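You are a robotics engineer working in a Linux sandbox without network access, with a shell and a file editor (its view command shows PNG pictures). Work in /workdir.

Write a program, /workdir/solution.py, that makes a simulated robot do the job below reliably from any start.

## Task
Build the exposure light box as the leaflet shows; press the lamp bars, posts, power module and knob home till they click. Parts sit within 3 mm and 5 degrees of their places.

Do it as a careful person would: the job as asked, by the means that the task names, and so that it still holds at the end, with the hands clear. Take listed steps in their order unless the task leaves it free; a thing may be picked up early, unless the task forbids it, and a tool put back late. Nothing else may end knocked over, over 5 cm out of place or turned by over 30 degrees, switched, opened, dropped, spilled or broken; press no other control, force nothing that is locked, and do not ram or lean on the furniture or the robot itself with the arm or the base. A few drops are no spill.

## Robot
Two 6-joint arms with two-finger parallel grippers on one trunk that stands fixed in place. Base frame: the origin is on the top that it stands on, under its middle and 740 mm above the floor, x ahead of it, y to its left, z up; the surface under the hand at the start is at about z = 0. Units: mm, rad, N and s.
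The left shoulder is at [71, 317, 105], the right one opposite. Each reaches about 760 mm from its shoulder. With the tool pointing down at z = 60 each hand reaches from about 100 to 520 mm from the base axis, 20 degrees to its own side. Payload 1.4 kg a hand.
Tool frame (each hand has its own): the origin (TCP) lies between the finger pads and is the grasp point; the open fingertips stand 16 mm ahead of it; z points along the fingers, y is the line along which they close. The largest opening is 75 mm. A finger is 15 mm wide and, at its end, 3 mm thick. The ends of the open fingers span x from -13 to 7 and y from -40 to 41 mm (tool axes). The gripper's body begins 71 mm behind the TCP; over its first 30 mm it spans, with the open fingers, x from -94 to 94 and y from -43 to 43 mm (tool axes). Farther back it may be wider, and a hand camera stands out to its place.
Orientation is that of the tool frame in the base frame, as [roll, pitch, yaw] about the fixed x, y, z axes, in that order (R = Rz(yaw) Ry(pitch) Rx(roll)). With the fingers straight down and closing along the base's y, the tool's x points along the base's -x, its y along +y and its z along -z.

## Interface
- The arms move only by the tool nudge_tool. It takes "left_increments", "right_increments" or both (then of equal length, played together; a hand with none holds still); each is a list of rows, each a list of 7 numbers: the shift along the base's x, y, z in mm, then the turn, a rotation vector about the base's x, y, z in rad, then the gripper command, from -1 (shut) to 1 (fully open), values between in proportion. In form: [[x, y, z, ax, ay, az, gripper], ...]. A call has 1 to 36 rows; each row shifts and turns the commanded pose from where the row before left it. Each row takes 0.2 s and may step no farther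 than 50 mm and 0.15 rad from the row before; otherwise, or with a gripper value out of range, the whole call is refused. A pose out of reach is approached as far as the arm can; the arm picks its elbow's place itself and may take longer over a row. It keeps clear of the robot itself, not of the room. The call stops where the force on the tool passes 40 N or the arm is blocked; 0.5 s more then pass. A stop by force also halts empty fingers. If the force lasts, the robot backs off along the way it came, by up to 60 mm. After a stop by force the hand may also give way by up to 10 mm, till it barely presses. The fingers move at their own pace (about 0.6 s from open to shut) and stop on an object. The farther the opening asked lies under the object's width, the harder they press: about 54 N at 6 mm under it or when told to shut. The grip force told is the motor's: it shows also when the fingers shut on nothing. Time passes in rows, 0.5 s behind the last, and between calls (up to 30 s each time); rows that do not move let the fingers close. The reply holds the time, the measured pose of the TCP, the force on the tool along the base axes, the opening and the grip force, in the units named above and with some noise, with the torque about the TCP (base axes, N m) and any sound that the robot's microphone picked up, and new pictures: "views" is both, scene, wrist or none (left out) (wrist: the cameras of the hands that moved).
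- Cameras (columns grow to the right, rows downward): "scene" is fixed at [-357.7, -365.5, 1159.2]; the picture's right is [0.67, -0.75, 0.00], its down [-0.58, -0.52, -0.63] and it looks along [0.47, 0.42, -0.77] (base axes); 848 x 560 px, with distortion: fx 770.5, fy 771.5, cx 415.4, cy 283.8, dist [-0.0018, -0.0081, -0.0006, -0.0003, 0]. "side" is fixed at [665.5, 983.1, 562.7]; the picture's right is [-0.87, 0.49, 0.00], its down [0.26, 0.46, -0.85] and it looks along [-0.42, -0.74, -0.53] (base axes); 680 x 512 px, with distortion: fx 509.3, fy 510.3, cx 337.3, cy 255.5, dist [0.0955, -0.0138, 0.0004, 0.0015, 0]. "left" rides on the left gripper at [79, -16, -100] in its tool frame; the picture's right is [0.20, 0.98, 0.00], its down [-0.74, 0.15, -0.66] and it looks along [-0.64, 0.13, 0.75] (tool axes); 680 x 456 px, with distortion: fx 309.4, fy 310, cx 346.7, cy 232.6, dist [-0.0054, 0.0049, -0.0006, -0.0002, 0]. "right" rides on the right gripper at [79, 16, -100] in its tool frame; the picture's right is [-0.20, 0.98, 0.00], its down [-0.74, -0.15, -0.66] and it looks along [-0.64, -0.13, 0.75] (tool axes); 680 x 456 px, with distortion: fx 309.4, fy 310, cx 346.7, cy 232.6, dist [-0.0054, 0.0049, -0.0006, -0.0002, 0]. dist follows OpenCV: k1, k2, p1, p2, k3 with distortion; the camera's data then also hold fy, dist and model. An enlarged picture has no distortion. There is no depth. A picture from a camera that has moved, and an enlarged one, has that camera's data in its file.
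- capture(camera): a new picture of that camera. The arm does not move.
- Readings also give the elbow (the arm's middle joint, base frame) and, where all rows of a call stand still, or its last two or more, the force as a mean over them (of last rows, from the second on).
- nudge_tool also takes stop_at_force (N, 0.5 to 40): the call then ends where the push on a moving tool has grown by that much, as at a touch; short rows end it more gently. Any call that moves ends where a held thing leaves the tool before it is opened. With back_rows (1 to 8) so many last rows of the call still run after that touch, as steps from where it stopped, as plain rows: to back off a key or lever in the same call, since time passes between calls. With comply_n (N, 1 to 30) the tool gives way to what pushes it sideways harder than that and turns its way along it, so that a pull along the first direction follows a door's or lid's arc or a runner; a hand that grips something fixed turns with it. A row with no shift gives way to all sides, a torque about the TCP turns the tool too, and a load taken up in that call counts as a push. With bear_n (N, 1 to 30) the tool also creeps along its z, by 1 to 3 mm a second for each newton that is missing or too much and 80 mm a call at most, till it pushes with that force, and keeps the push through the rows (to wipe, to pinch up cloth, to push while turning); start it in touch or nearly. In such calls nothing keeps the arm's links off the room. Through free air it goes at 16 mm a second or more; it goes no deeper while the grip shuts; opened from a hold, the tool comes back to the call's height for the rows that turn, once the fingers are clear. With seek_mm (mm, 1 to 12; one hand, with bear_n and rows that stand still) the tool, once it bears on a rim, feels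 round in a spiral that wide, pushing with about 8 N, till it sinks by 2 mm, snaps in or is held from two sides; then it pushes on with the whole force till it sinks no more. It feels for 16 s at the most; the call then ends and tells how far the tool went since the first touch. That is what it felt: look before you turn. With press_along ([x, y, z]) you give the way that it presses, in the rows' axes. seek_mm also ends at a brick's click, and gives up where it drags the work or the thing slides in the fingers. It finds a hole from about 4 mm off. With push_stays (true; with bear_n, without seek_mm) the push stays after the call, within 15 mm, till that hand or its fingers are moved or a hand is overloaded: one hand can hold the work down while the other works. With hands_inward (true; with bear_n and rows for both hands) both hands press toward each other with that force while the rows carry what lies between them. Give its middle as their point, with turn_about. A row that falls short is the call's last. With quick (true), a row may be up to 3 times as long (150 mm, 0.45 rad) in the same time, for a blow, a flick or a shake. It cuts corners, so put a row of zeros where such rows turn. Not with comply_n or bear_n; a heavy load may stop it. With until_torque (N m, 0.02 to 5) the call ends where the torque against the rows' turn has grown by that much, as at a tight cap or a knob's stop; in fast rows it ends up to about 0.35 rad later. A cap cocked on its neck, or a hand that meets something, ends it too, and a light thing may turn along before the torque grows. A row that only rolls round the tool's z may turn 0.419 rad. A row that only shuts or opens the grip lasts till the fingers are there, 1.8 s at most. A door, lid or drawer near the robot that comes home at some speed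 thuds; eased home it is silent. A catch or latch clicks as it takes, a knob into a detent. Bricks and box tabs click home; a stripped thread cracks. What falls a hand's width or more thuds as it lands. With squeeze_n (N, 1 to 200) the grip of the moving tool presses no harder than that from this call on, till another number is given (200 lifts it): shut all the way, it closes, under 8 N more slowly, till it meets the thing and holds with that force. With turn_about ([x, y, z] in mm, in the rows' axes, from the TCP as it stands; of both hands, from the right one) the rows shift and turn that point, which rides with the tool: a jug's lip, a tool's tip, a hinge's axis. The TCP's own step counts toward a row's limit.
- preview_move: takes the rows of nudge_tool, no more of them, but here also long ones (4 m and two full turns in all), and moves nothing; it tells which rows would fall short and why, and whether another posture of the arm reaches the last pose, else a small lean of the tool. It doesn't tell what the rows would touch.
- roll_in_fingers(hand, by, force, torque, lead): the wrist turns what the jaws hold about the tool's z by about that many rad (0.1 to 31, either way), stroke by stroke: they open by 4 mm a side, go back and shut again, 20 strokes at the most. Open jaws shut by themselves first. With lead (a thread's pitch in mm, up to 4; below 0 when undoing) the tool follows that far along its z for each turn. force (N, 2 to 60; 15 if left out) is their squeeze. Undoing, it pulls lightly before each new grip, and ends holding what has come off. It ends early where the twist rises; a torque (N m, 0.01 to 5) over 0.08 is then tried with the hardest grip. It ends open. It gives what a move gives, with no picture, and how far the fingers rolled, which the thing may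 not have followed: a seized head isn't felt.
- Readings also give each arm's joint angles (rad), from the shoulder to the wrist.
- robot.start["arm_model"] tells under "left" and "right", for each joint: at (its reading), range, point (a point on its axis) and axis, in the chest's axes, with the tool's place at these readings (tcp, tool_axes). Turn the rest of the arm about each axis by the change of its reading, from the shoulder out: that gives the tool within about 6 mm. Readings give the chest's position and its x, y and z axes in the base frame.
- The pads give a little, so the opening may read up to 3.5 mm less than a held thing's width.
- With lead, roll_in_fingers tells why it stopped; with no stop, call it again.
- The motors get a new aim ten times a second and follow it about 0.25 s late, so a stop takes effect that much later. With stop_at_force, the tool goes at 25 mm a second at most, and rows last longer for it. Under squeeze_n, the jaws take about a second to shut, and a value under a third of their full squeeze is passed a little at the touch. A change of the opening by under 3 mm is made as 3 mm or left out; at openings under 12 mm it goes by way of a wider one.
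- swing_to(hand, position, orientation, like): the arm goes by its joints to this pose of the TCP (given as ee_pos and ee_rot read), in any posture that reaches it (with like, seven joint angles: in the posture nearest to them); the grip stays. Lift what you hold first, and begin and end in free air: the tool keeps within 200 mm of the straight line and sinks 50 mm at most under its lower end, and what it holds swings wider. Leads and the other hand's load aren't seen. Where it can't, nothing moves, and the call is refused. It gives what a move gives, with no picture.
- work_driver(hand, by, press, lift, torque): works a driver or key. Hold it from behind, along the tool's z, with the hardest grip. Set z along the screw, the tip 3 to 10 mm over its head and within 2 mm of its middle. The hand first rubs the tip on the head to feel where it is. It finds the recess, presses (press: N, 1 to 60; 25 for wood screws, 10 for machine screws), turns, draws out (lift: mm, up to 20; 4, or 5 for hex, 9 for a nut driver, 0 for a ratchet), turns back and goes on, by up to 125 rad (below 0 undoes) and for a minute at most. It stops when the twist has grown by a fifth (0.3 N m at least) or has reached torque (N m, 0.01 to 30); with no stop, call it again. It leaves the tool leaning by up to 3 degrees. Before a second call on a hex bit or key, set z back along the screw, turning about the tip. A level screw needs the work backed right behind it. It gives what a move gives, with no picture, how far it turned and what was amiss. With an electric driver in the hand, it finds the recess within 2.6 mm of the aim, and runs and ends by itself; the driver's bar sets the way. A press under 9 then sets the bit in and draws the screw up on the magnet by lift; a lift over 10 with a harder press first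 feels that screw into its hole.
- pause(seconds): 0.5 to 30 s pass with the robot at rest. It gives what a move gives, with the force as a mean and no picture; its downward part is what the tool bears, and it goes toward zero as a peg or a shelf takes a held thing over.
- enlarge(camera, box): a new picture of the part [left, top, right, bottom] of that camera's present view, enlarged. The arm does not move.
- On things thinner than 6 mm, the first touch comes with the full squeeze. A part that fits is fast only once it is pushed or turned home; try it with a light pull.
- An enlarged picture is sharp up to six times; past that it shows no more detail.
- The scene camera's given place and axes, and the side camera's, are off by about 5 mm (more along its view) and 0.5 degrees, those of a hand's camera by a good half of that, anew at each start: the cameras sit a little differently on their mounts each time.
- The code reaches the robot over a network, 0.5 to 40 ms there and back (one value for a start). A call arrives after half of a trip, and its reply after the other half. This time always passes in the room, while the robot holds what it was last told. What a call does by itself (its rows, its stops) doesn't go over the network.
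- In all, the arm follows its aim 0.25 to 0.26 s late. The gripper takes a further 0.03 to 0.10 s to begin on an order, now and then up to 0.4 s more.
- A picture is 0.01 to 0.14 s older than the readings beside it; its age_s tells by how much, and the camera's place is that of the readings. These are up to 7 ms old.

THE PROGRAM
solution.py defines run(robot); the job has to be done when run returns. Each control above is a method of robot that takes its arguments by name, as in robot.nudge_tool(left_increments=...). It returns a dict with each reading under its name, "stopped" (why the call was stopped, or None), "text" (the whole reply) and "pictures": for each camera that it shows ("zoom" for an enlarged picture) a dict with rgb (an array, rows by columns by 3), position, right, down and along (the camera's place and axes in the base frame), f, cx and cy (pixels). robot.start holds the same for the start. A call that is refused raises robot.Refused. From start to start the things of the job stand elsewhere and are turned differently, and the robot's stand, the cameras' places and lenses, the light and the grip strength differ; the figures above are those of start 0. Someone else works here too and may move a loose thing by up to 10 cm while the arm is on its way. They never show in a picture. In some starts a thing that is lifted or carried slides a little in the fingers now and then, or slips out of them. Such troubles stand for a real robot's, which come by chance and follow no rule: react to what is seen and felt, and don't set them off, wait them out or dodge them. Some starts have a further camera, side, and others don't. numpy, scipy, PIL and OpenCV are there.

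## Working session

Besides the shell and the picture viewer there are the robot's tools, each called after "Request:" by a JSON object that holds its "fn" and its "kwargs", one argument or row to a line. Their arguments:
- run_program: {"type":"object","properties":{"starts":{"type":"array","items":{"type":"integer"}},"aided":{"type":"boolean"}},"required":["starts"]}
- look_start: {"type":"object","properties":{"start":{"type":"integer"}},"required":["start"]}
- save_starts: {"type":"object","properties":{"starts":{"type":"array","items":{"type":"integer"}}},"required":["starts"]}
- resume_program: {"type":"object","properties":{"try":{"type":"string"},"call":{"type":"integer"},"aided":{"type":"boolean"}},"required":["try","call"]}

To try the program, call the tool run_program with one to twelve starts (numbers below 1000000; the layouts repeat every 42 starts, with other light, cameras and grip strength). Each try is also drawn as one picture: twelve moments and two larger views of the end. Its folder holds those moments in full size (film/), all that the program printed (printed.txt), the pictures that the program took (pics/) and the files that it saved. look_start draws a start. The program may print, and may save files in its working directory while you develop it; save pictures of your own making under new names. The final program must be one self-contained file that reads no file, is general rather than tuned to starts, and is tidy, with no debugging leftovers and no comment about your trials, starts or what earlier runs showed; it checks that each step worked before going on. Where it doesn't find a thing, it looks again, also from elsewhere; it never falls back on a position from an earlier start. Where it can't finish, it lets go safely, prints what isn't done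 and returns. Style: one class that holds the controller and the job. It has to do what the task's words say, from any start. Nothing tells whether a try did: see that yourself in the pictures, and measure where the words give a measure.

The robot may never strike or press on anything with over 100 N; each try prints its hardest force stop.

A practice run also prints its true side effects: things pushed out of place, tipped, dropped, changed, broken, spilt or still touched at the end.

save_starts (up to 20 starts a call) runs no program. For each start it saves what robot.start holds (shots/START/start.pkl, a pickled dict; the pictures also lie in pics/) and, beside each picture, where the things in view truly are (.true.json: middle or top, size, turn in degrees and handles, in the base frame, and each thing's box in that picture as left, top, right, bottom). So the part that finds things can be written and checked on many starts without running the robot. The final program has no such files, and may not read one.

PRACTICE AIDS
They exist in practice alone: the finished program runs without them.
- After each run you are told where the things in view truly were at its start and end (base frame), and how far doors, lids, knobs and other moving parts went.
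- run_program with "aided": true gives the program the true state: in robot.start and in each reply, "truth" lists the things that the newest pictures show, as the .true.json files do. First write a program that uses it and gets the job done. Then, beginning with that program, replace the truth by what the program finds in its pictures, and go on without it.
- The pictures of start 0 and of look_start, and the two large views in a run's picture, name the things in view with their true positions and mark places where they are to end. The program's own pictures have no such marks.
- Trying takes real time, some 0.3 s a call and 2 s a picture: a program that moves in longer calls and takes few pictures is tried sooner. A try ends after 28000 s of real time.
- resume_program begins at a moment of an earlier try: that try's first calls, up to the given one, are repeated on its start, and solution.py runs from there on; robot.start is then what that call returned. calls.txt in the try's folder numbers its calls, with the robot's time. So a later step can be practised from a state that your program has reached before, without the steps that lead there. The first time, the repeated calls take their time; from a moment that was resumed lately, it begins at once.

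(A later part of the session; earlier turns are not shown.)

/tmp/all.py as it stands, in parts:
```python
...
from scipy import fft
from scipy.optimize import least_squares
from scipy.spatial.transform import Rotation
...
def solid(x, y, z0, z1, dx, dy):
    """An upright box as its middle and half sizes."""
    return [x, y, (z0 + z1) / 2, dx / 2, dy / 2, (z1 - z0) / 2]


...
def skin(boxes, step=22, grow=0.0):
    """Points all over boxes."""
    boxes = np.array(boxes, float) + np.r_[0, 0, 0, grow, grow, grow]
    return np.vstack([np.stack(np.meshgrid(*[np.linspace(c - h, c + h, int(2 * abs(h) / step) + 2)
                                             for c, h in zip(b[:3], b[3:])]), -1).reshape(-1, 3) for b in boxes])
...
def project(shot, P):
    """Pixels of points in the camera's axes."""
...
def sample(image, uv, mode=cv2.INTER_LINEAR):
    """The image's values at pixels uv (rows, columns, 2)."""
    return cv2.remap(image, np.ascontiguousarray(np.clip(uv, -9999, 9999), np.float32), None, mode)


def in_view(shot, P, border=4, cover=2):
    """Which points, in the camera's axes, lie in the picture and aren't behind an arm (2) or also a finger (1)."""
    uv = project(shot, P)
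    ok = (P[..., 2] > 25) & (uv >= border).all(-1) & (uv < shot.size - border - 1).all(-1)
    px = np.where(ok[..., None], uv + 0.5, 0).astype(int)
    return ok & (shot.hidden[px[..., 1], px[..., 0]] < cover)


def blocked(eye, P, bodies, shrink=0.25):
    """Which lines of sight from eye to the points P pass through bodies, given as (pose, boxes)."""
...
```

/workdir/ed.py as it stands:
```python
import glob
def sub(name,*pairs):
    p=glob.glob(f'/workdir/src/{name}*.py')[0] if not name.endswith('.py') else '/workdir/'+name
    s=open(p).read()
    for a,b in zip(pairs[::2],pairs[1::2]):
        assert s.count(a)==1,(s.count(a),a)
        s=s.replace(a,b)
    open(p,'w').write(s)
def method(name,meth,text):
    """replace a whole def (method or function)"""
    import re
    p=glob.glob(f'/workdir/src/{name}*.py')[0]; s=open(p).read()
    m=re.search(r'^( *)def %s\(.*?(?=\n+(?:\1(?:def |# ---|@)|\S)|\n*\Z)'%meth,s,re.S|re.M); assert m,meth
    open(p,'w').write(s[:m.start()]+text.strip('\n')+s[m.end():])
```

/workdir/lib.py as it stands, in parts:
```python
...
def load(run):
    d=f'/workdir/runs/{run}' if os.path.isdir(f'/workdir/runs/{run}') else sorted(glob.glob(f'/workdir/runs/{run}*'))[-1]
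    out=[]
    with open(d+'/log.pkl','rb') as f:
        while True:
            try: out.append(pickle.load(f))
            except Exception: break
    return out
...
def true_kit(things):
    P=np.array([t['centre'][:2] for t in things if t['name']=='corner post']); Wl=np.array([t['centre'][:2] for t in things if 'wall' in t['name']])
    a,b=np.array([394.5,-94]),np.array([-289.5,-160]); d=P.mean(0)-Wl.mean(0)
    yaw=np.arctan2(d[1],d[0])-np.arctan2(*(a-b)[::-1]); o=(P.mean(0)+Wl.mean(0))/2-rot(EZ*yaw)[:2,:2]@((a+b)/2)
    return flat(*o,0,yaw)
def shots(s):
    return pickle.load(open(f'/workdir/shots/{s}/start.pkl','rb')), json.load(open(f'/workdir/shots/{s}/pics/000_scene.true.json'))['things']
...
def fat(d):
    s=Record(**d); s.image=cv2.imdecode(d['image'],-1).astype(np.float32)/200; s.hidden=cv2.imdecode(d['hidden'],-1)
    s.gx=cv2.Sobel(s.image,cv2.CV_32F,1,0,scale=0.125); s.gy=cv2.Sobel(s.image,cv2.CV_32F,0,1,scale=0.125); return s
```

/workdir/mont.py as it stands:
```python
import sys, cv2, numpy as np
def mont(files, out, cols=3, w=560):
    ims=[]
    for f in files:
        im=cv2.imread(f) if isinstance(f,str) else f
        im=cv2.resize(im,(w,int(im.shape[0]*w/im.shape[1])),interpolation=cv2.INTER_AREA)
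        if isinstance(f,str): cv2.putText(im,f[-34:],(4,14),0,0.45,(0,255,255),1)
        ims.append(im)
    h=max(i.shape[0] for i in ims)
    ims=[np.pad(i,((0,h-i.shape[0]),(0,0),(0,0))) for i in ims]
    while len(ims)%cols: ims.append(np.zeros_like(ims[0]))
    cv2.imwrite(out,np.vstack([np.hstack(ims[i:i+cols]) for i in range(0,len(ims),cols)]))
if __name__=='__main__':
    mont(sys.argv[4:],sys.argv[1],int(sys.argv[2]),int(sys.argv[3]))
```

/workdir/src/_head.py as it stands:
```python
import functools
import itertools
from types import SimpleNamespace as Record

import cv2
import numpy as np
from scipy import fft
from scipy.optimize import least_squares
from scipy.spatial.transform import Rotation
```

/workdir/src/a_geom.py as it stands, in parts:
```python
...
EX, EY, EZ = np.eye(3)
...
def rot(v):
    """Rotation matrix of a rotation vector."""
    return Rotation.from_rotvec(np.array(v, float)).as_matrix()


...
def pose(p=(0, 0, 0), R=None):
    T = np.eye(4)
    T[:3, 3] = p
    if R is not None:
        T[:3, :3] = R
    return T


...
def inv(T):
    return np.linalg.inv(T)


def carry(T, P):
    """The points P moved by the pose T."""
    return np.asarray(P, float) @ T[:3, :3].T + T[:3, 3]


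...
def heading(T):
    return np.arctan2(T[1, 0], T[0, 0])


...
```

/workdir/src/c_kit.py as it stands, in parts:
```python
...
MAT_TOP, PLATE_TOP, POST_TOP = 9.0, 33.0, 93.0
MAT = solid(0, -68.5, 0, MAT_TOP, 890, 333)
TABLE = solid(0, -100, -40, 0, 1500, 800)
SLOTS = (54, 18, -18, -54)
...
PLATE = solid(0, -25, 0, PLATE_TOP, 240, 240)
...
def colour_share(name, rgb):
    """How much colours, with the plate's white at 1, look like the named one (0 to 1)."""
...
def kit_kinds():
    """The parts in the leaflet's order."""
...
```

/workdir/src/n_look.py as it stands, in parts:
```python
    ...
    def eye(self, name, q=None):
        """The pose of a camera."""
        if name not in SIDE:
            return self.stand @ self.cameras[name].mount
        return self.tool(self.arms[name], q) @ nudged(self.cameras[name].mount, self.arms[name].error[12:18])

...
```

```bash
cd /workdir && cat e4.py rec.py lib.py; ls runs | tail -20; ls runs/011_start0; df -h /workdir | tail -1
```

```text
def slim(s):
    d={k:v for k,v in vars(s).items() if k not in('gx','gy')}; d['image']=cv2.imencode('.png',(s.image*200).astype(np.uint16))[1]; d['hidden']=cv2.imencode('.png',s.hidden)[1]; return d
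def run(robot):
    b=LightBoxBuilder(robot)
    b.find_plate(); trace('plate',inv(b.stand)[:2,3],np.degrees(-heading(b.stand)))
    b.fixtures.append((np.eye(4),np.array([solid(0,-100,0,70,1500,800)])))
    shots=b.calibrate(); shots+=b.overview(); b.scan(shots,b.table_points(),10)
    import pickle; pickle.dump(dict(shots=[slim(s) for s in shots],stand=b.stand,sight=[(s.arm.name,s.read,s.eye,s.weight) for s in b.sightings],mounts={k:c.mount for k,c in b.cameras.items()},white={k:c.white for k,c in b.cameras.items()},arms={k:vars(a) for k,a in b.arms.items()}),open('survey.pkl','wb'))


# ---- development recorder
import pickle as _pickle, time as _time, traceback as _tb
_R=None
np.set_printoptions(precision=2,suppress=True,linewidth=220)
_tf=open('trace.txt','w')
def trace(*a):
    print(f'[{_R.n-1} t{_R.t:.0f} c{_time.process_time():.0f}]',*[round(float(v),2) if isinstance(v,(float,np.floating)) else v for v in a],file=_tf,flush=True)
class _Rec:
    def __init__(s, robot):
        s.r=robot; s.start=robot.start; s.Refused=robot.Refused; s.n=0; s.t=0; s.truth=None; s.f=open('log.pkl','wb'); s.put('start',{},robot.start,0)
    def put(s,name,kw,r,dt):
        if isinstance(r,dict):
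            s.t=r.get('t',s.t); s.truth=r.get('truth') or s.truth
            r=dict(r); r['pictures']={k:dict(p,rgb=cv2.imencode('.jpg',np.ascontiguousarray(p['rgb'][...,::-1]),[1,97,cv2.IMWRITE_JPEG_SAMPLING_FACTOR,cv2.IMWRITE_JPEG_SAMPLING_FACTOR_444])[1]) for k,p in (r.get('pictures') or {}).items()}
        _pickle.dump((s.n,name,kw,r,dt),s.f); s.f.flush(); s.n+=1
    def __getattr__(s,name):
        def call(**kw):
            t=_time.time(); r=getattr(s.r,name)(**kw); s.put(name,kw,r,_time.time()-t); return r
        return call
_run=run
def run(robot):
    global _R
    _R=_Rec(robot); _run(_R)
import glob
_src=''.join(open(f).read() for f in ['/workdir/src/_head.py']+sorted(glob.glob('/workdir/src/[a-y]*.py')))
open('/tmp/all.py','w').write(_src); exec(compile(_src,'/tmp/all.py','exec'))
np.set_printoptions(precision=2,suppress=True,linewidth=170)
import pickle, json, os
def load(run):
    d=f'/workdir/runs/{run}' if os.path.isdir(f'/workdir/runs/{run}') else sorted(glob.glob(f'/workdir/runs/{run}*'))[-1]
    out=[]
    with open(d+'/log.pkl','rb') as f:
        while True:
            try: out.append(pickle.load(f))
            except Exception: break
    return out
def dec(p):
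    return dict(p,rgb=np.ascontiguousarray(cv2.imdecode(p['rgb'],1)[...,::-1])) if p['rgb'].ndim<3 else p
def overlay(shot, items, scale=2, crop=None):
    im=np.clip(shot.image[...,::-1],0,255).astype(np.uint8).copy()
    im[shot.hidden>0]=(im[shot.hidden>0]*0.75+np.array([50,0,0])).astype(np.uint8)
    im=cv2.resize(im,None,fx=scale,fy=scale,interpolation=cv2.INTER_CUBIC)
    for k,(form,idx,T) in enumerate(items):
        if len(idx)<2: continue
        uv,n=drawn(shot,form,idx,T); t,_,q,_=match_edges(shot,form,idx,T,1.7)
        for p,tt,qq in zip(uv,t,q):
            c=(0,255,0) if qq>0.15 and np.linalg.norm(p-tt)<1.2 else (0,0,255)
            cv2.circle(im,tuple(int(round(v)) for v in ((p+.5)*scale-.5)*8),8,c,-1,cv2.LINE_AA,3)
    if crop is not None: im=im[int(crop[1]*scale):int(crop[3]*scale),int(crop[0]*scale):int(crop[2]*scale)]
    return im
def readT(r,h): return pose(r[h+'_ee_pos'],Rotation.from_euler('xyz',r[h+'_ee_rot']).as_matrix())
from mont import mont
def bundle(builder, p0, items, iters=4, reach=3, fixed=(), quiet=False):
    """items: list of [shot, T_cam_obj, bodies(in object frame)]"""
    p=dict(p0); names=[k for k in p if k not in fixed]
    for it in range(iters):
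        form=builder(**p); dforms=[builder(**{**p,k:p[k]+1e-4}) for k in names]
        H=np.eye(len(names))*1e-2; g=np.zeros(len(names))
        for item in items:
            shot,T,bodies=item; shot.pose=inv(T); idx=showing(shot,form,np.eye(4),bodies)
            if len(idx)<10: continue
            x,_,s=fit_edges([(shot,form,idx,lambda x:nudged(T,x))],[10]*3+[.02]*3,(reach,reach)); T=item[1]=nudged(T,x)
            t,n,q,room=match_edges(shot,form,idx,T,reach)
            f=lambda F,TT:((project(shot,carry(TT,F.points[idx]))-t)*n).sum(1)
            r=f(form,T); w=q*room/(1+(r/(reach/2))**2)**2
            A=np.stack([(f(F,T)-r)/1e-4 for F in dforms],1); B=np.stack([(f(form,nudged(T,d))-r)/1e-4 for d in np.eye(6)*1e-4],1)
            A=A-B@np.linalg.solve(B.T@(B*w[:,None])+1e-6*np.eye(6),B.T@(A*w[:,None]))
            H+=A.T@(A*w[:,None]); g+=A.T@(w*r)
        d=-np.linalg.solve(H,g); sd=np.sqrt(np.diag(inv(H)))
        for k,dd in zip(names,d): p[k]+=dd
    if not quiet: print({k:f'{p[k]:.2f}+-{s:.2f}' for k,s in zip(names,sd)})
    return p
def true_kit(things):
    P=np.array([t['centre'][:2] for t in things if t['name']=='corner post']); Wl=np.array([t['centre'][:2] for t in things if 'wall' in t['name']])
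    a,b=np.array([394.5,-94]),np.array([-289.5,-160]); d=P.mean(0)-Wl.mean(0)
    yaw=np.arctan2(d[1],d[0])-np.arctan2(*(a-b)[::-1]); o=(P.mean(0)+Wl.mean(0))/2-rot(EZ*yaw)[:2,:2]@((a+b)/2)
    return flat(*o,0,yaw)
def shots(s):
    return pickle.load(open(f'/workdir/shots/{s}/start.pkl','rb')), json.load(open(f'/workdir/shots/{s}/pics/000_scene.true.json'))['things']
def trace(*a): print(*[round(float(v),2) if isinstance(v,(float,np.floating)) else v for v in a])
def builder(start):
    return LightBoxBuilder(Record(start=start))
def fat(d):
    s=Record(**d); s.image=cv2.imdecode(d['image'],-1).astype(np.float32)/200; s.hidden=cv2.imdecode(d['hidden'],-1)
    s.gx=cv2.Sobel(s.image,cv2.CV_32F,1,0,scale=0.125); s.gy=cv2.Sobel(s.image,cv2.CV_32F,0,1,scale=0.125); return s
004_start0
005_start12
005_start14
005_start16
005_start2
005_start28
006_start0
009_start0
010_start0
010_start11
010_start14
010_start2
010_start21
010_start28
011_start0
011_start11
011_start14
011_start2
011_start23
011_start28
calls.txt
film
film.png
log.pkl
pics
printed.txt
solution.py
survey.pkl
trace.txt
/dev/vda        252G  2.3G   79G   3% /
```

```bash
cd /workdir && cat runs/011_start0/trace.txt | cut -c1-200 | tail -22; cat > t21.py <<'E'
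from lib import *
import sys
S=pickle.load(open(f'runs/011_start{sys.argv[1]}/survey.pkl','rb'))
sh=[fat(d) for d in S['shots']]
print(len(sh),[s.name for s in sh])
mont([np.clip(s.image[...,::-1],0,255).astype(np.uint8) for s in sh[14:]],'m1.png',4,480)
st,th=shots(int(sys.argv[1]))
K=inv(true_kit(th))
print(th[0])
for t in th: print(t['name'],carry(K,t['centre']),t.get('size'),t.get('turn_deg',t.get('turn')))
E
python3 t21.py 0
```

```text
[26 t62 c6] sight right 0.98 [-4.97 -1.69  2.86 -0.58  1.13 -0.12] [ 1.24  0.22 -0.63  0.51 -0.24  1.76]
[26 t62 c6]   refit rms 0.55
[28 t65 c6] sight right 0.98 [-2.65 -0.01  1.73 -0.27  0.46  0.18] [ 0.99  0.48 -0.88  1.13  0.47  0.84]
[28 t65 c6]   refit rms 0.73
[30 t70 c6] sight right 0.95 [ 1.03  1.21  2.08  0.22 -0.01 -0.06] [ 1.17  0.32  0.17  0.16 -0.84 -0.9 ]
[30 t70 c6]   refit rms 0.76
[32 t73 c6] sight right 0.98 [ 0.   -0.36 -1.81 -0.01 -0.13 -0.06] [ 0.5  -0.16  0.22  0.33  0.21 -1.61]
[32 t73 c6]   refit rms 0.75
[34 t76 c7] sight right 1.0 [ 2.14  0.78 -3.17  0.11 -0.25  0.03] [ 1.24 -0.28  0.05  1.36 -0.74 -1.75]
[34 t76 c7]   refit rms 0.8
[36 t79 c7] sight right 1.0 [ 0.41  1.93 -0.53  0.01  0.04 -0.24] [ 1.17  0.33 -0.88  1.22 -0.72 -1.3 ]
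[36 t79 c7]   refit rms 0.82
[36 t79 c7] right [-0.    0.2  -0.04  2.21  1.52  1.8 ] [0.   0.03 0.03 0.22 0.44 0.26] [-0.7  -3.54 -0.76] [-0.23 -0.14 -0.07] [-1.2  -9.98 -0.52] [-0.32 -0.79 -0.12] band [1.16 3.65 4.09 5.56 2.69 3
[38 t85 c7] scene 0.97 [-3.04  2.09 -4.91 -0.37 -0.22  0.08]
[39 t85 c7] side 0.98 [-12.75  15.92  -5.32   0.12   0.19  -0.21]
[45 t85 c8] scan left 0.09 0.41 0.96
[47 t91 c9] scan left 0.07 0.32 0.96
[49 t97 c10] scan right 0.05 0.24 0.9
[52 t104 c11] scan left 0.05 0.19 0.9
[55 t112 c11] scan left 0.04 0.15 0.9
[57 t118 c12] scan left 0.02 0.11 0.7
[59 t124 c13] scan right 0.02 0.09 0.7
28 ['left', 'left', 'left', 'left', 'left', 'left', 'left', 'left', 'right', 'right', 'right', 'right', 'right', 'right', 'right', 'right', 'scene', 'scene', 'scene', 'side', 'side', 'side', 'left', 'left', 'right', 'left', 'left', 'left']
{'name': 'short wall', 'centre': [350.0, 527.0, 41.0], 'size': [150.0, 4.0, 59.0], 'yaw': -103.0, 'tilt': 0, 'foot_top_z': [11.0, 70.0], 'box': [297, 180, 339, 244]}
short wall [-290.04 -210.87   41.  ] [150.0, 4.0, 59.0] None
short wall [-289.68 -176.91   41.  ] [150.0, 4.0, 59.0] None
long wall [-290.3  -143.18   41.  ] [200.0, 4.0, 59.0] None
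long wall [-289.94 -109.23   41.  ] [200.0, 4.0, 59.0] None
glass top [-289.56    8.9    17.  ] [230.0, 180.0, 16.0] None
pressure lid [254.59  25.99  28.  ] [189.0, 139.0, 38.0] None
lamp bar [ 281.31 -302.44    8.  ] [150.0, 16.0, 16.0] None
lamp bar [ 250.5  -164.84   17.  ] [150.0, 16.0, 16.0] None
lamp bar [ 249.58 -120.92   17.  ] [150.0, 16.0, 16.0] None
lamp bar [ 468.74 -114.36   13.  ] [150.0, 16.0, 16.0] None
corner post [ 394.87 -176.61   52.  ] [20.0, 20.0, 81.0] None
corner post [ 395.36 -121.07   52.  ] [20.0, 20.0, 81.0] None
corner post [395.11 -66.73  52.  ] [20.0, 20.0, 81.0] None
corner post [394.63 -11.41  52.  ] [20.0, 20.0, 81.0] None
power module [ -54.69 -194.4    21.  ] [70.0, 28.0, 24.0] None
timer knob [ 139.2  -313.76   10.  ] [30.0, 30.0, 20.0] None
```

View /workdir/m1.png

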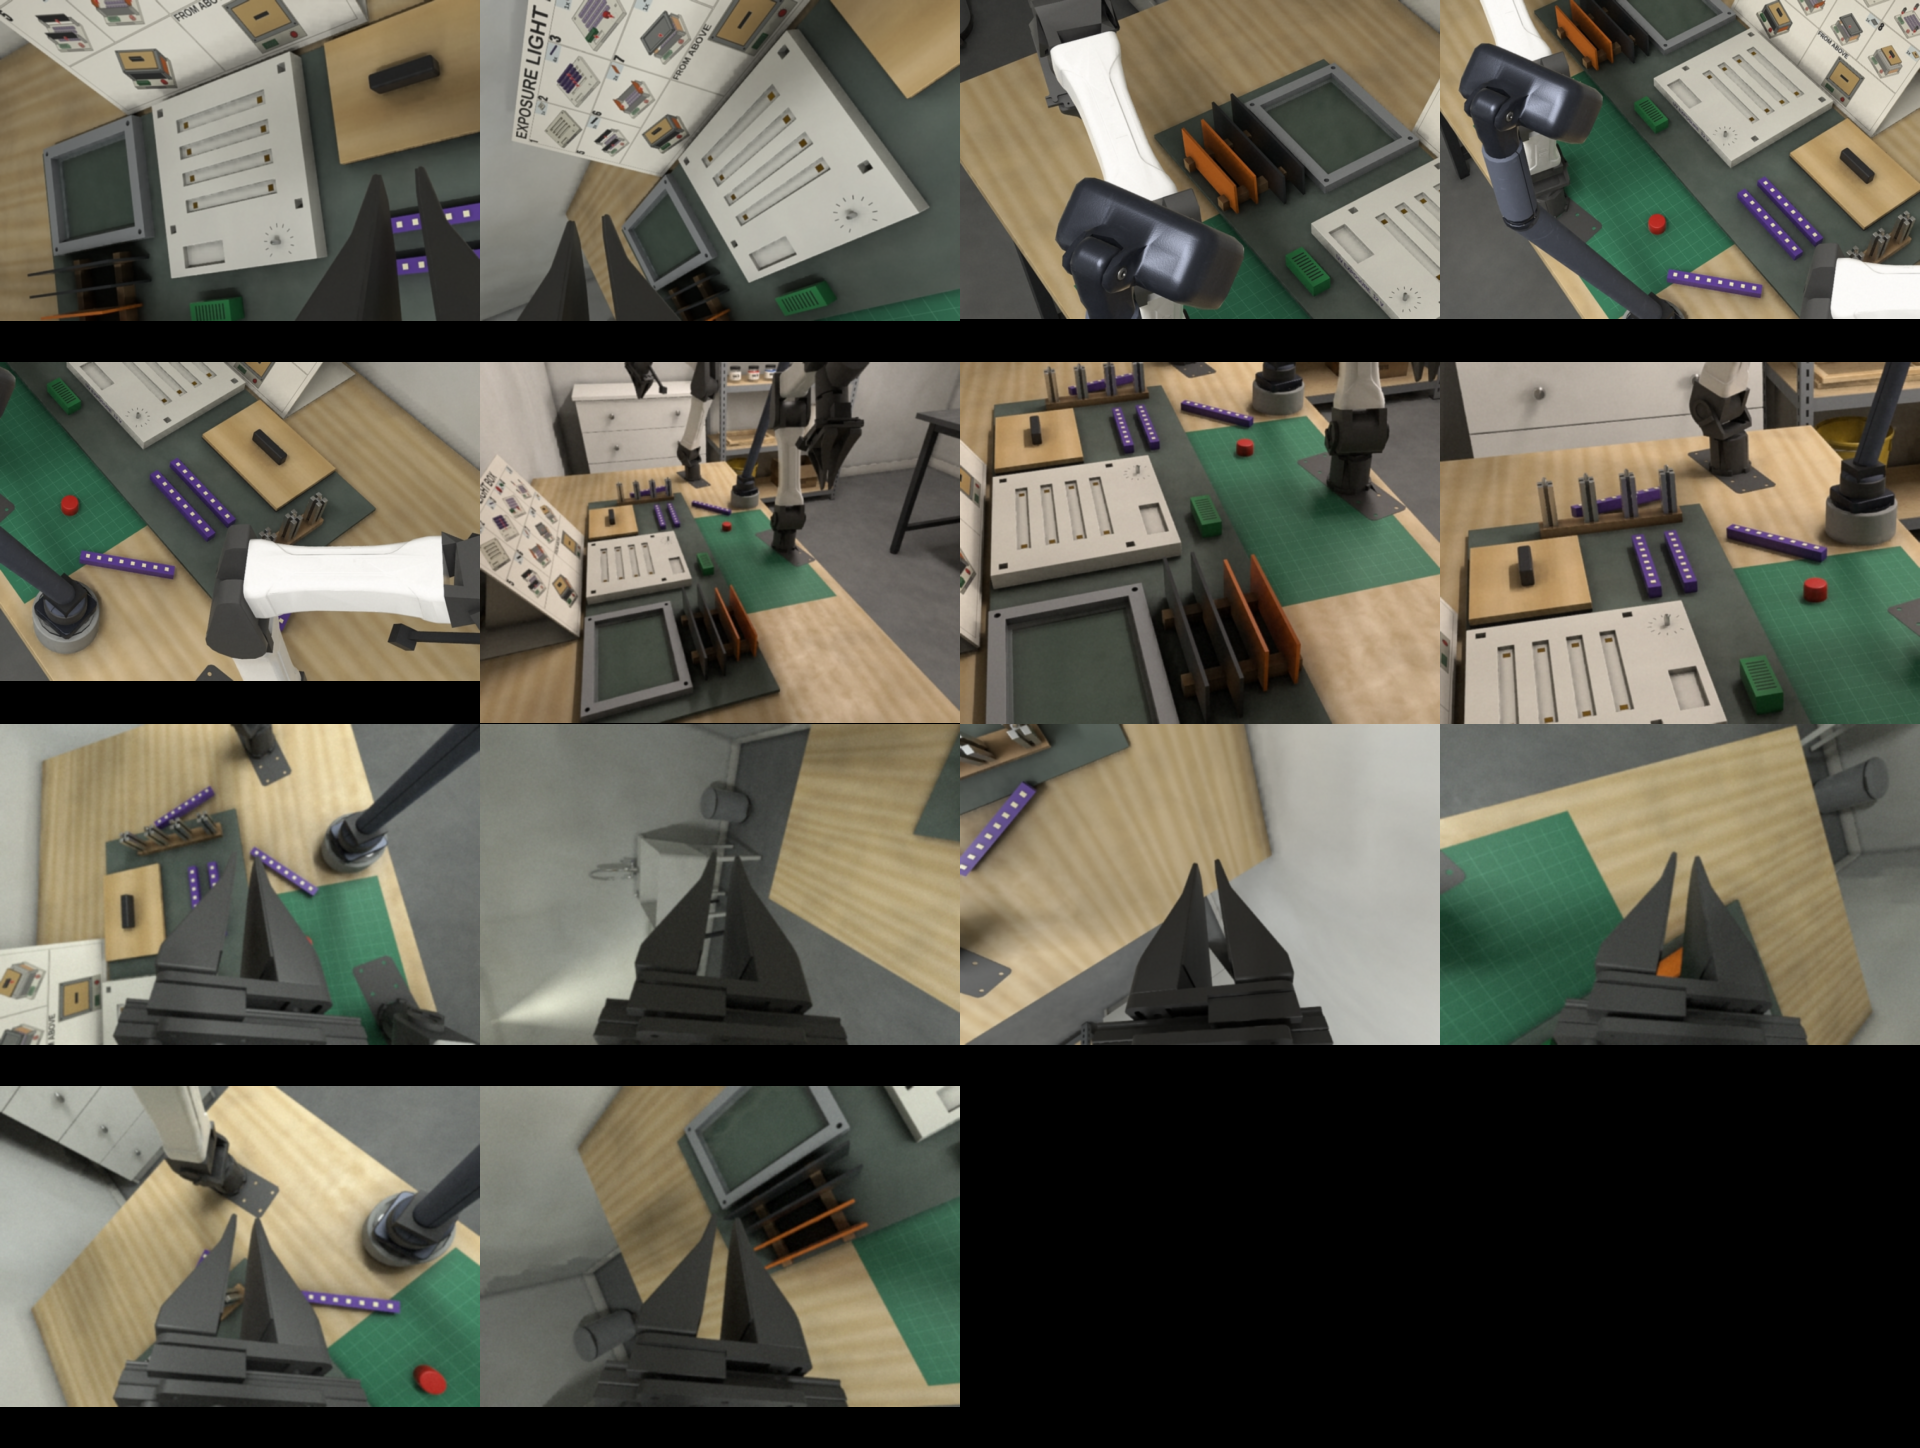

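```bash
cd /workdir && cat >> lib.py <<'E'
def survey(s,run='011'):
    S=pickle.load(open(f'/workdir/runs/{run}_start{s}/survey.pkl','rb')); return S,[fat(d) for d in S['shots']]
def all_things(s):
    out={}
    for f in glob.glob(f'/workdir/shots/{s}/pics/*.true.json'):
        for t in json.load(open(f))['things']: out[(t['name'],*t['centre'])]=t
    return list(out.values())
E
cat > t22.py <<'E'
from lib import *
for s in range(30):
    th=all_things(s); K=inv(true_kit(th))
    for t in th:
        if t['tilt']>2 or set(t)-{'name','centre','size','yaw','tilt','foot_top_z','box'}: print(s,t['name'],carry(K,t['centre']).round(0),{k:v for k,v in t.items() if k not in('name','centre','box')}, round(t['yaw']+np.degrees(heading(K))))
# ortho mosaics
ims=[]
for s in (0,11):
    S,sh=survey(s)
    x,y=np.meshgrid(np.arange(-760,760,1.0),np.arange(320,-520,-1.0))
    tot=0;W=1e-6
    for shot in sh:
        P=carry(inv(shot.pose),np.dstack([x,y,0*x+9])); seen=in_view(shot,P,cover=1); far=np.linalg.norm(P,axis=2)
        w=(seen*((shot.pose[2,3])/far)**6*np.minimum(shot.focal[0]/far,1))[...,None]
        tot=tot+w*sample(shot.image,project(shot,P))/shot.white; W=W+w
    im=np.clip(tot/W*200,0,255).astype(np.uint8)[...,::-1].copy()
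    for b in (MAT,TABLE,PLATE): cv2.rectangle(im,(int(b[0]-b[3]+760),int(320-b[1]-b[4])),(int(b[0]+b[3]+760),int(320-b[1]+b[4])),(0,0,255),1)
    ims.append(im)
cv2.imwrite('m1.png',np.vstack(ims))
E
python3 t22.py
```

```text
0 lamp bar [ 469. -114.   13.] {'size': [150.0, 16.0, 16.0], 'yaw': 9.0, 'tilt': 8, 'foot_top_z': [0.0, 26.0]} 112
1 lamp bar [ 362. -254.   13.] {'size': [150.0, 16.0, 16.0], 'yaw': -81.0, 'tilt': 9, 'foot_top_z': [0.0, 26.0]} 21
2 lamp bar [473. -12.   8.] {'size': [150.0, 16.0, 16.0], 'yaw': 21.0, 'tilt': 90, 'foot_top_z': [0.0, 16.0]} 104
2 lamp bar [ 271. -243.   16.] {'size': [150.0, 16.0, 16.0], 'yaw': 16.0, 'tilt': 6, 'foot_top_z': [0.0, 31.0]} 99
3 lamp bar [ 279. -257.   14.] {'size': [150.0, 16.0, 16.0], 'yaw': -142.0, 'tilt': 6, 'foot_top_z': [0.0, 29.0]} -57
4 lamp bar [ 341. -248.   14.] {'size': [150.0, 16.0, 16.0], 'yaw': -109.0, 'tilt': 9, 'foot_top_z': [0.0, 28.0]} -25
4 lamp bar [ 466. -119.   14.] {'size': [150.0, 16.0, 16.0], 'yaw': -25.0, 'tilt': 7, 'foot_top_z': [0.0, 28.0]} 59
8 lamp bar [ 294. -251.   14.] {'size': [150.0, 16.0, 16.0], 'yaw': 127.0, 'tilt': 9, 'foot_top_z': [0.0, 28.0]} 205
9 lamp bar [ 301. -251.   13.] {'size': [150.0, 16.0, 16.0], 'yaw': -69.0, 'tilt': 10, 'foot_top_z': [0.0, 27.0]} 18
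10 lamp bar [ 306. -294.   13.] {'size': [150.0, 16.0, 16.0], 'yaw': 6.0, 'tilt': 4, 'foot_top_z': [0.0, 26.0]} 100
11 lamp bar [ 486. -178.   13.] {'size': [150.0, 16.0, 16.0], 'yaw': 1.0, 'tilt': 5, 'foot_top_z': [0.0, 26.0]} 128
12 lamp bar [446.  71.  16.] {'size': [150.0, 16.0, 16.0], 'yaw': -67.0, 'tilt': 8, 'foot_top_z': [0.0, 33.0]} 37
13 lamp bar [ 302. -276.   14.] {'size': [150.0, 16.0, 16.0], 'yaw': -1.0, 'tilt': 4, 'foot_top_z': [0.0, 27.0]} 79
13 lamp bar [487. -81.  13.] {'size': [150.0, 16.0, 16.0], 'yaw': -117.0, 'tilt': 5, 'foot_top_z': [0.0, 27.0]} -37
14 timer knob [ 147. -249.   15.] {'size': [30.0, 30.0, 20.0], 'yaw': 100.0, 'tilt': 86, 'foot_top_z': [-6.0, 35.0]} 193
15 lamp bar [ 276. -260.   14.] {'size': [150.0, 16.0, 16.0], 'yaw': -31.0, 'tilt': 5, 'foot_top_z': [0.0, 29.0]} 63
16 lamp bar [488. -29.  13.] {'size': [150.0, 16.0, 16.0], 'yaw': -56.0, 'tilt': 5, 'foot_top_z': [0.0, 26.0]} 36
17 lamp bar [ 250. -286.   13.] {'size': [150.0, 16.0, 16.0], 'yaw': 161.0, 'tilt': 4, 'foot_top_z': [0.0, 26.0]} 257
17 lamp bar [490.   7.  13.] {'size': [150.0, 16.0, 16.0], 'yaw': 38.0, 'tilt': 5, 'foot_top_z': [0.0, 26.0]} 134
19 lamp bar [ 265. -251.   14.] {'size': [150.0, 16.0, 16.0], 'yaw': 57.0, 'tilt': 9, 'foot_top_z': [0.0, 28.0]} 155
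19 lamp bar [489. -88.  13.] {'size': [150.0, 16.0, 16.0], 'yaw': -64.0, 'tilt': 5, 'foot_top_z': [0.0, 26.0]} 34
20 lamp bar [ 343. -277.   13.] {'size': [150.0, 16.0, 16.0], 'yaw': 134.0, 'tilt': 5, 'foot_top_z': [0.0, 26.0]} 227
21 lamp bar [ 264. -248.   15.] {'size': [150.0, 16.0, 16.0], 'yaw': -44.0, 'tilt': 6, 'foot_top_z': [0.0, 30.0]} 56
22 lamp bar [ 346. -232.   16.] {'size': [150.0, 16.0, 16.0], 'yaw': -112.0, 'tilt': 22, 'foot_top_z': [0.0, 33.0]} -13
23 lamp bar [ 488. -163.   13.] {'size': [150.0, 16.0, 16.0], 'yaw': -145.0, 'tilt': 5, 'foot_top_z': [0.0, 26.0]} -50
25 lamp bar [ 307. -250.   15.] {'size': [150.0, 16.0, 16.0], 'yaw': -82.0, 'tilt': 7, 'foot_top_z': [0.0, 29.0]} 41
27 lamp bar [ 372. -258.   14.] {'size': [150.0, 16.0, 16.0], 'yaw': 123.0, 'tilt': 7, 'foot_top_z': [0.0, 28.0]} 216
28 lamp bar [477. -62.  14.] {'size': [150.0, 16.0, 16.0], 'yaw': -48.0, 'tilt': 6, 'foot_top_z': [0.0, 27.0]} 45
28 lamp bar [ 463. -210.    8.] {'size': [150.0, 16.0, 16.0], 'yaw': 6.0, 'tilt': 90, 'foot_top_z': [0.0, 16.0]} 99
29 lamp bar [ 466. -123.   14.] {'size': [150.0, 16.0, 16.0], 'yaw': 153.0, 'tilt': 8, 'foot_top_z': [0.0, 27.0]} 241
```

View /workdir/m1.png

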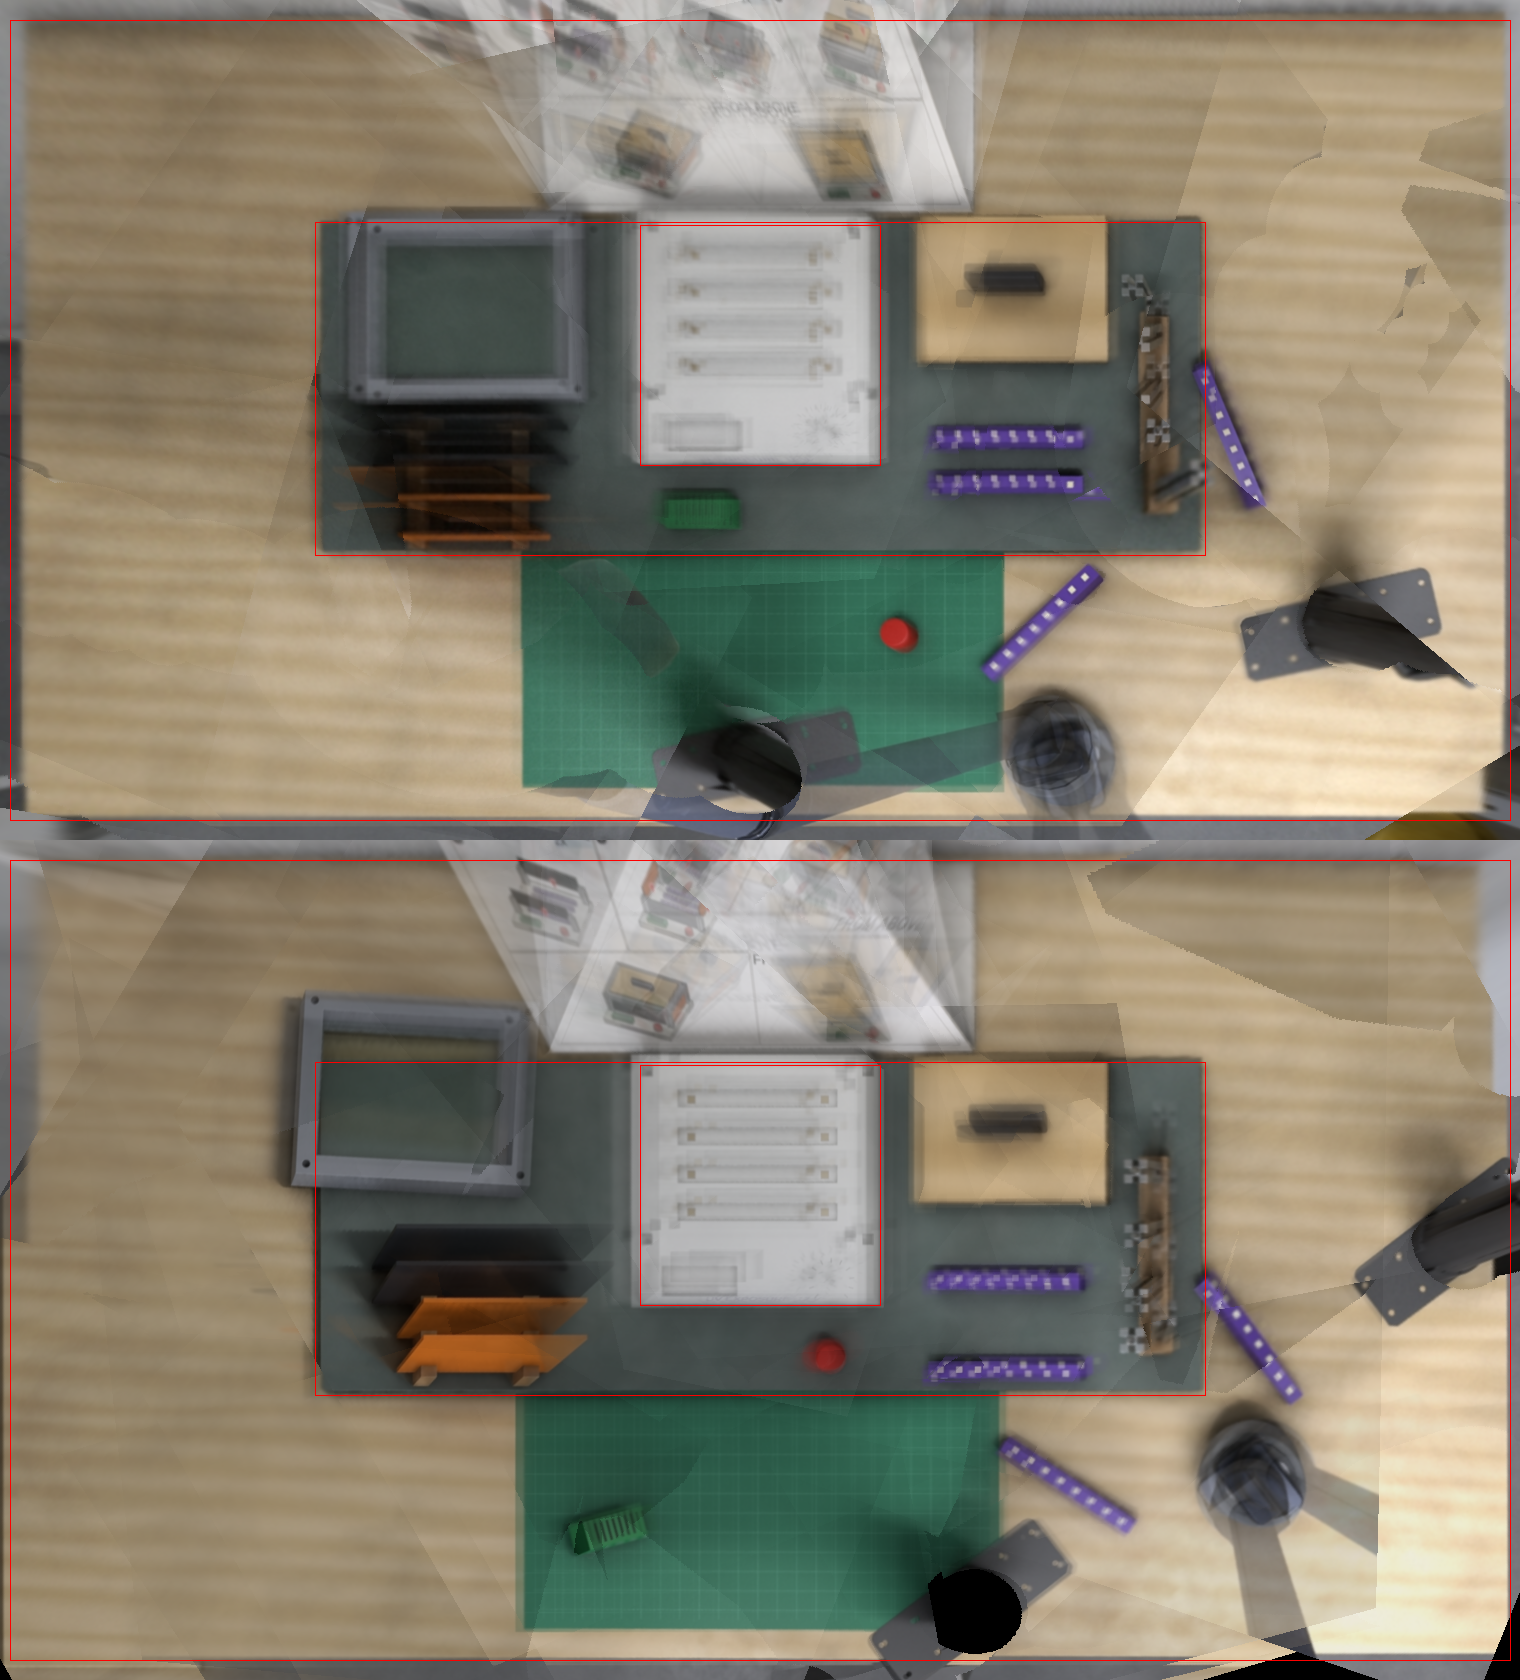

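```bash
cd /workdir && python3 - <<'E'
from ed import *
sub('c_kit',"MAT = solid(0, -68.5, 0, MAT_TOP, 890, 333)","MAT = solid(0, -64, 0, MAT_TOP, 880, 336)","TABLE = solid(0, -100, -40, 0, 1500, 800)","TABLE = solid(0, -95, -40, 0, 1480, 800)")
sub('_head',"import least_squares","import least_squares, linprog")
open('src/c_kit.py','a').write('''

def ground(P):
    """The height of the table, the mat or the plate under points."""
    on = lambda box: (np.abs(P[..., :2] - box[:2]) < box[3:5]).all(-1)
    return np.maximum(on(MAT) * MAT_TOP, on(PLATE) * PLATE_TOP)


def laid(sort, T):
    """The pose in which a part that is about level at T comes to rest on the ground, across a step if need be."""
    middle = carry(T, sort.middle)
    P = carry(T, skin(sort.hull, 8))
    P = P[P[:, 2] < P[:, 2].min() + 1]
    levers = np.c_[np.ones(len(P)), np.cross(P - middle, EZ)[:, :2]]
    x = linprog((1, 0, 0), -levers, P[:, 2] - ground(P), bounds=[(None, None), (-0.45, 0.45), (-0.45, 0.45)]).x
    return pose(middle + EZ * x[0], rot((*x[1:], 0))) @ pose(-middle) @ T
''')
E
cat >> lib.py <<'E'
def truth_pose(t,sort,K):
    R=rot(EZ*(np.radians(t['yaw'])+heading(K)))@(rot(EX*np.pi/2) if 45<t['tilt']<135 else np.eye(3))
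    mid=sort.middle.copy(); mid[2]=t['size'][2]/2
    T=pose(carry(K,t['centre'])-R@mid,R)
    return laid(sort,T) if 2<t['tilt']<45 else T
E
cat > t23.py <<'E'
from lib import *
kinds={k.name:k for k in kit_kinds()}
import collections
C=collections.defaultdict(list)
for s in (0,2,11,14,23,28):
    S,sh=survey(s); th=all_things(s); K=inv(true_kit(th))
    parts=[(kinds[t['name']],truth_pose(t,kinds[t['name']],K)) for t in th]
    for shot in sh:
        for k,T in parts:
            others=[(T2,k2.form.boxes) for k2,T2 in parts if T2 is not T]+[(np.eye(4),np.array([PLATE]))]
            for col,box in k.form.paints:
                b=box.copy(); b[3:]*=0.6
                if 'wall' in k.name: b[2]+=8
                P=carry(T,skin([b],6)); P=P[in_view(shot,carry(inv(shot.pose),P),cover=1)]; P=P[~blocked(shot.pose[:3,3],P,others)]
                if len(P)>20:
                    rgb=sample(shot.image,project(shot,carry(inv(shot.pose),P))[None])[0]/shot.white
                    C[k.name,col].append((s,shot.name,np.median(rgb,0),colour_share(col,rgb).mean()))
        for name,b in dict(mat=solid(140,-190,9,9,30,40),cut=solid(-170,-400,0,0,80,60),cut2=solid(60,-280,0,0,80,50),table=solid(-400,-330,0,0,100,100)).items():
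            P=skin([b],8); P=P[in_view(shot,carry(inv(shot.pose),P),cover=1)]
            if len(P)>20:
                rgb=sample(shot.image,project(shot,carry(inv(shot.pose),P))[None])[0]/shot.white
                C[name,''].append((s,shot.name,np.median(rgb,0),0))
pickle.dump(dict(C),open('colours.pkl','wb'))
for key,v in C.items():
    L=np.log(np.array([a[2] for a in v])+0.03); F=np.c_[L[:,1],L[:,0]-L[:,1],L[:,2]-L[:,1]]
    print(key,len(v),'g',np.percentile(F[:,0],(3,15,50,85,97)),'r-g',np.percentile(F[:,1],(3,15,50,85,97)),'b-g',np.percentile(F[:,2],(3,15,50,85,97)),np.percentile([a[3] for a in v],(10,50)))
im=np.full((700,1400,3),255,np.uint8)
for key,v in C.items():
    A=np.array([a[2] for a in v]); L=np.log(A+0.03); c=np.median(A,0); c=(c/c.max()*200)[::-1].tolist()
    c={'mat':(200,200,0),'long wall':(0,0,0),'corner post':(255,0,255),'glass top':(255,0,0),'table':(0,200,255)}.get(key[0],c)
    for l in L:
        cv2.circle(im,(int(300+200*(l[0]-l[1])),int(300-200*(l[2]-l[1]))),2,c,-1)
        cv2.circle(im,(int(1100+500*(l[0]-l[1])),int(80-200*(l[1]))),2,c,-1) if abs(l[0]-l[1])<.6 else 0
cv2.imwrite('m1.png',im)
E
python3 t23.py
```

```text
('short wall', 'orange') 104 g [-1.87 -1.63 -1.14 -0.66 -0.58] r-g [0.24 0.39 0.58 0.64 0.73] b-g [-1.22 -1.04 -0.79 -0.37 -0.27] [0.16 0.99]
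('long wall', 'black') 146 g [-2.22 -2.1  -1.8  -1.45 -1.2 ] r-g [-0.03 -0.01  0.05  0.16  0.27] b-g [-0.22 -0.15 -0.06  0.01  0.05] [0.5  0.88]
('glass top', 'grey') 329 g [-1.13 -0.91 -0.65 -0.45 -0.39] r-g [-0.04 -0.03 -0.03 -0.02 -0.02] b-g [0.02 0.04 0.05 0.06 0.06] [0.88 1.  ]
('pressure lid', 'wood') 102 g [-0.47 -0.36 -0.27 -0.19 -0.14] r-g [0.14 0.14 0.15 0.16 0.17] b-g [-0.32 -0.31 -0.3  -0.29 -0.27] [0.77 0.85]
('pressure lid', 'black') 73 g [-1.53 -1.47 -1.36 -1.24 -1.2 ] r-g [-0.01 -0.01  0.03  0.08  0.08] b-g [-0.09 -0.05  0.02  0.04  0.05] [0.96 1.  ]
('lamp bar', 'purple') 194 g [-1.68 -1.43 -1.09 -0.9  -0.69] r-g [0.14 0.21 0.29 0.32 0.34] b-g [0.4  0.54 0.7  0.81 0.84] [0.76 0.85]
('corner post', 'metal') 149 g [-1.12 -1.01 -0.85 -0.69 -0.55] r-g [-0.04 -0.01  0.06  0.09  0.12] b-g [-0.18 -0.14 -0.07  0.05  0.1 ] [0.91 0.99]
('power module', 'green') 61 g [-1.42 -0.87 -0.75 -0.62 -0.37] r-g [-0.92 -0.77 -0.67 -0.45 -0.2 ] b-g [-0.53 -0.47 -0.38 -0.28 -0.07] [0.43 0.83]
('mat', '') 82 g [-0.93 -0.85 -0.74 -0.66 -0.55] r-g [-0.12 -0.11 -0.11 -0.1  -0.09] b-g [-0.03 -0.03 -0.02 -0.02 -0.01] [0. 0.]
('cut2', '') 58 g [-0.8  -0.75 -0.56 -0.46 -0.41] r-g [-0.71 -0.7  -0.66 -0.58 -0.5 ] b-g [-0.23 -0.22 -0.21 -0.19 -0.17] [0. 0.]
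('cut', '') 40 g [-1.72 -1.14 -0.59 -0.46 -0.4 ] r-g [-0.69 -0.63 -0.47 -0.04  0.01] b-g [-0.28 -0.22 -0.16 -0.    0.16] [0. 0.]
('table', '') 41 g [-0.32 -0.27 -0.2  -0.13 -0.1 ] r-g [0.09 0.1  0.11 0.11 0.12] b-g [-0.23 -0.22 -0.21 -0.19 -0.13] [0. 0.]
('timer knob', 'red') 51 g [-1.87 -1.78 -1.61 -1.32 -1.08] r-g [1.01 1.06 1.16 1.24 1.31] b-g [-0.2  -0.17 -0.1  -0.05 -0.04] [0.98 1.  ]
```

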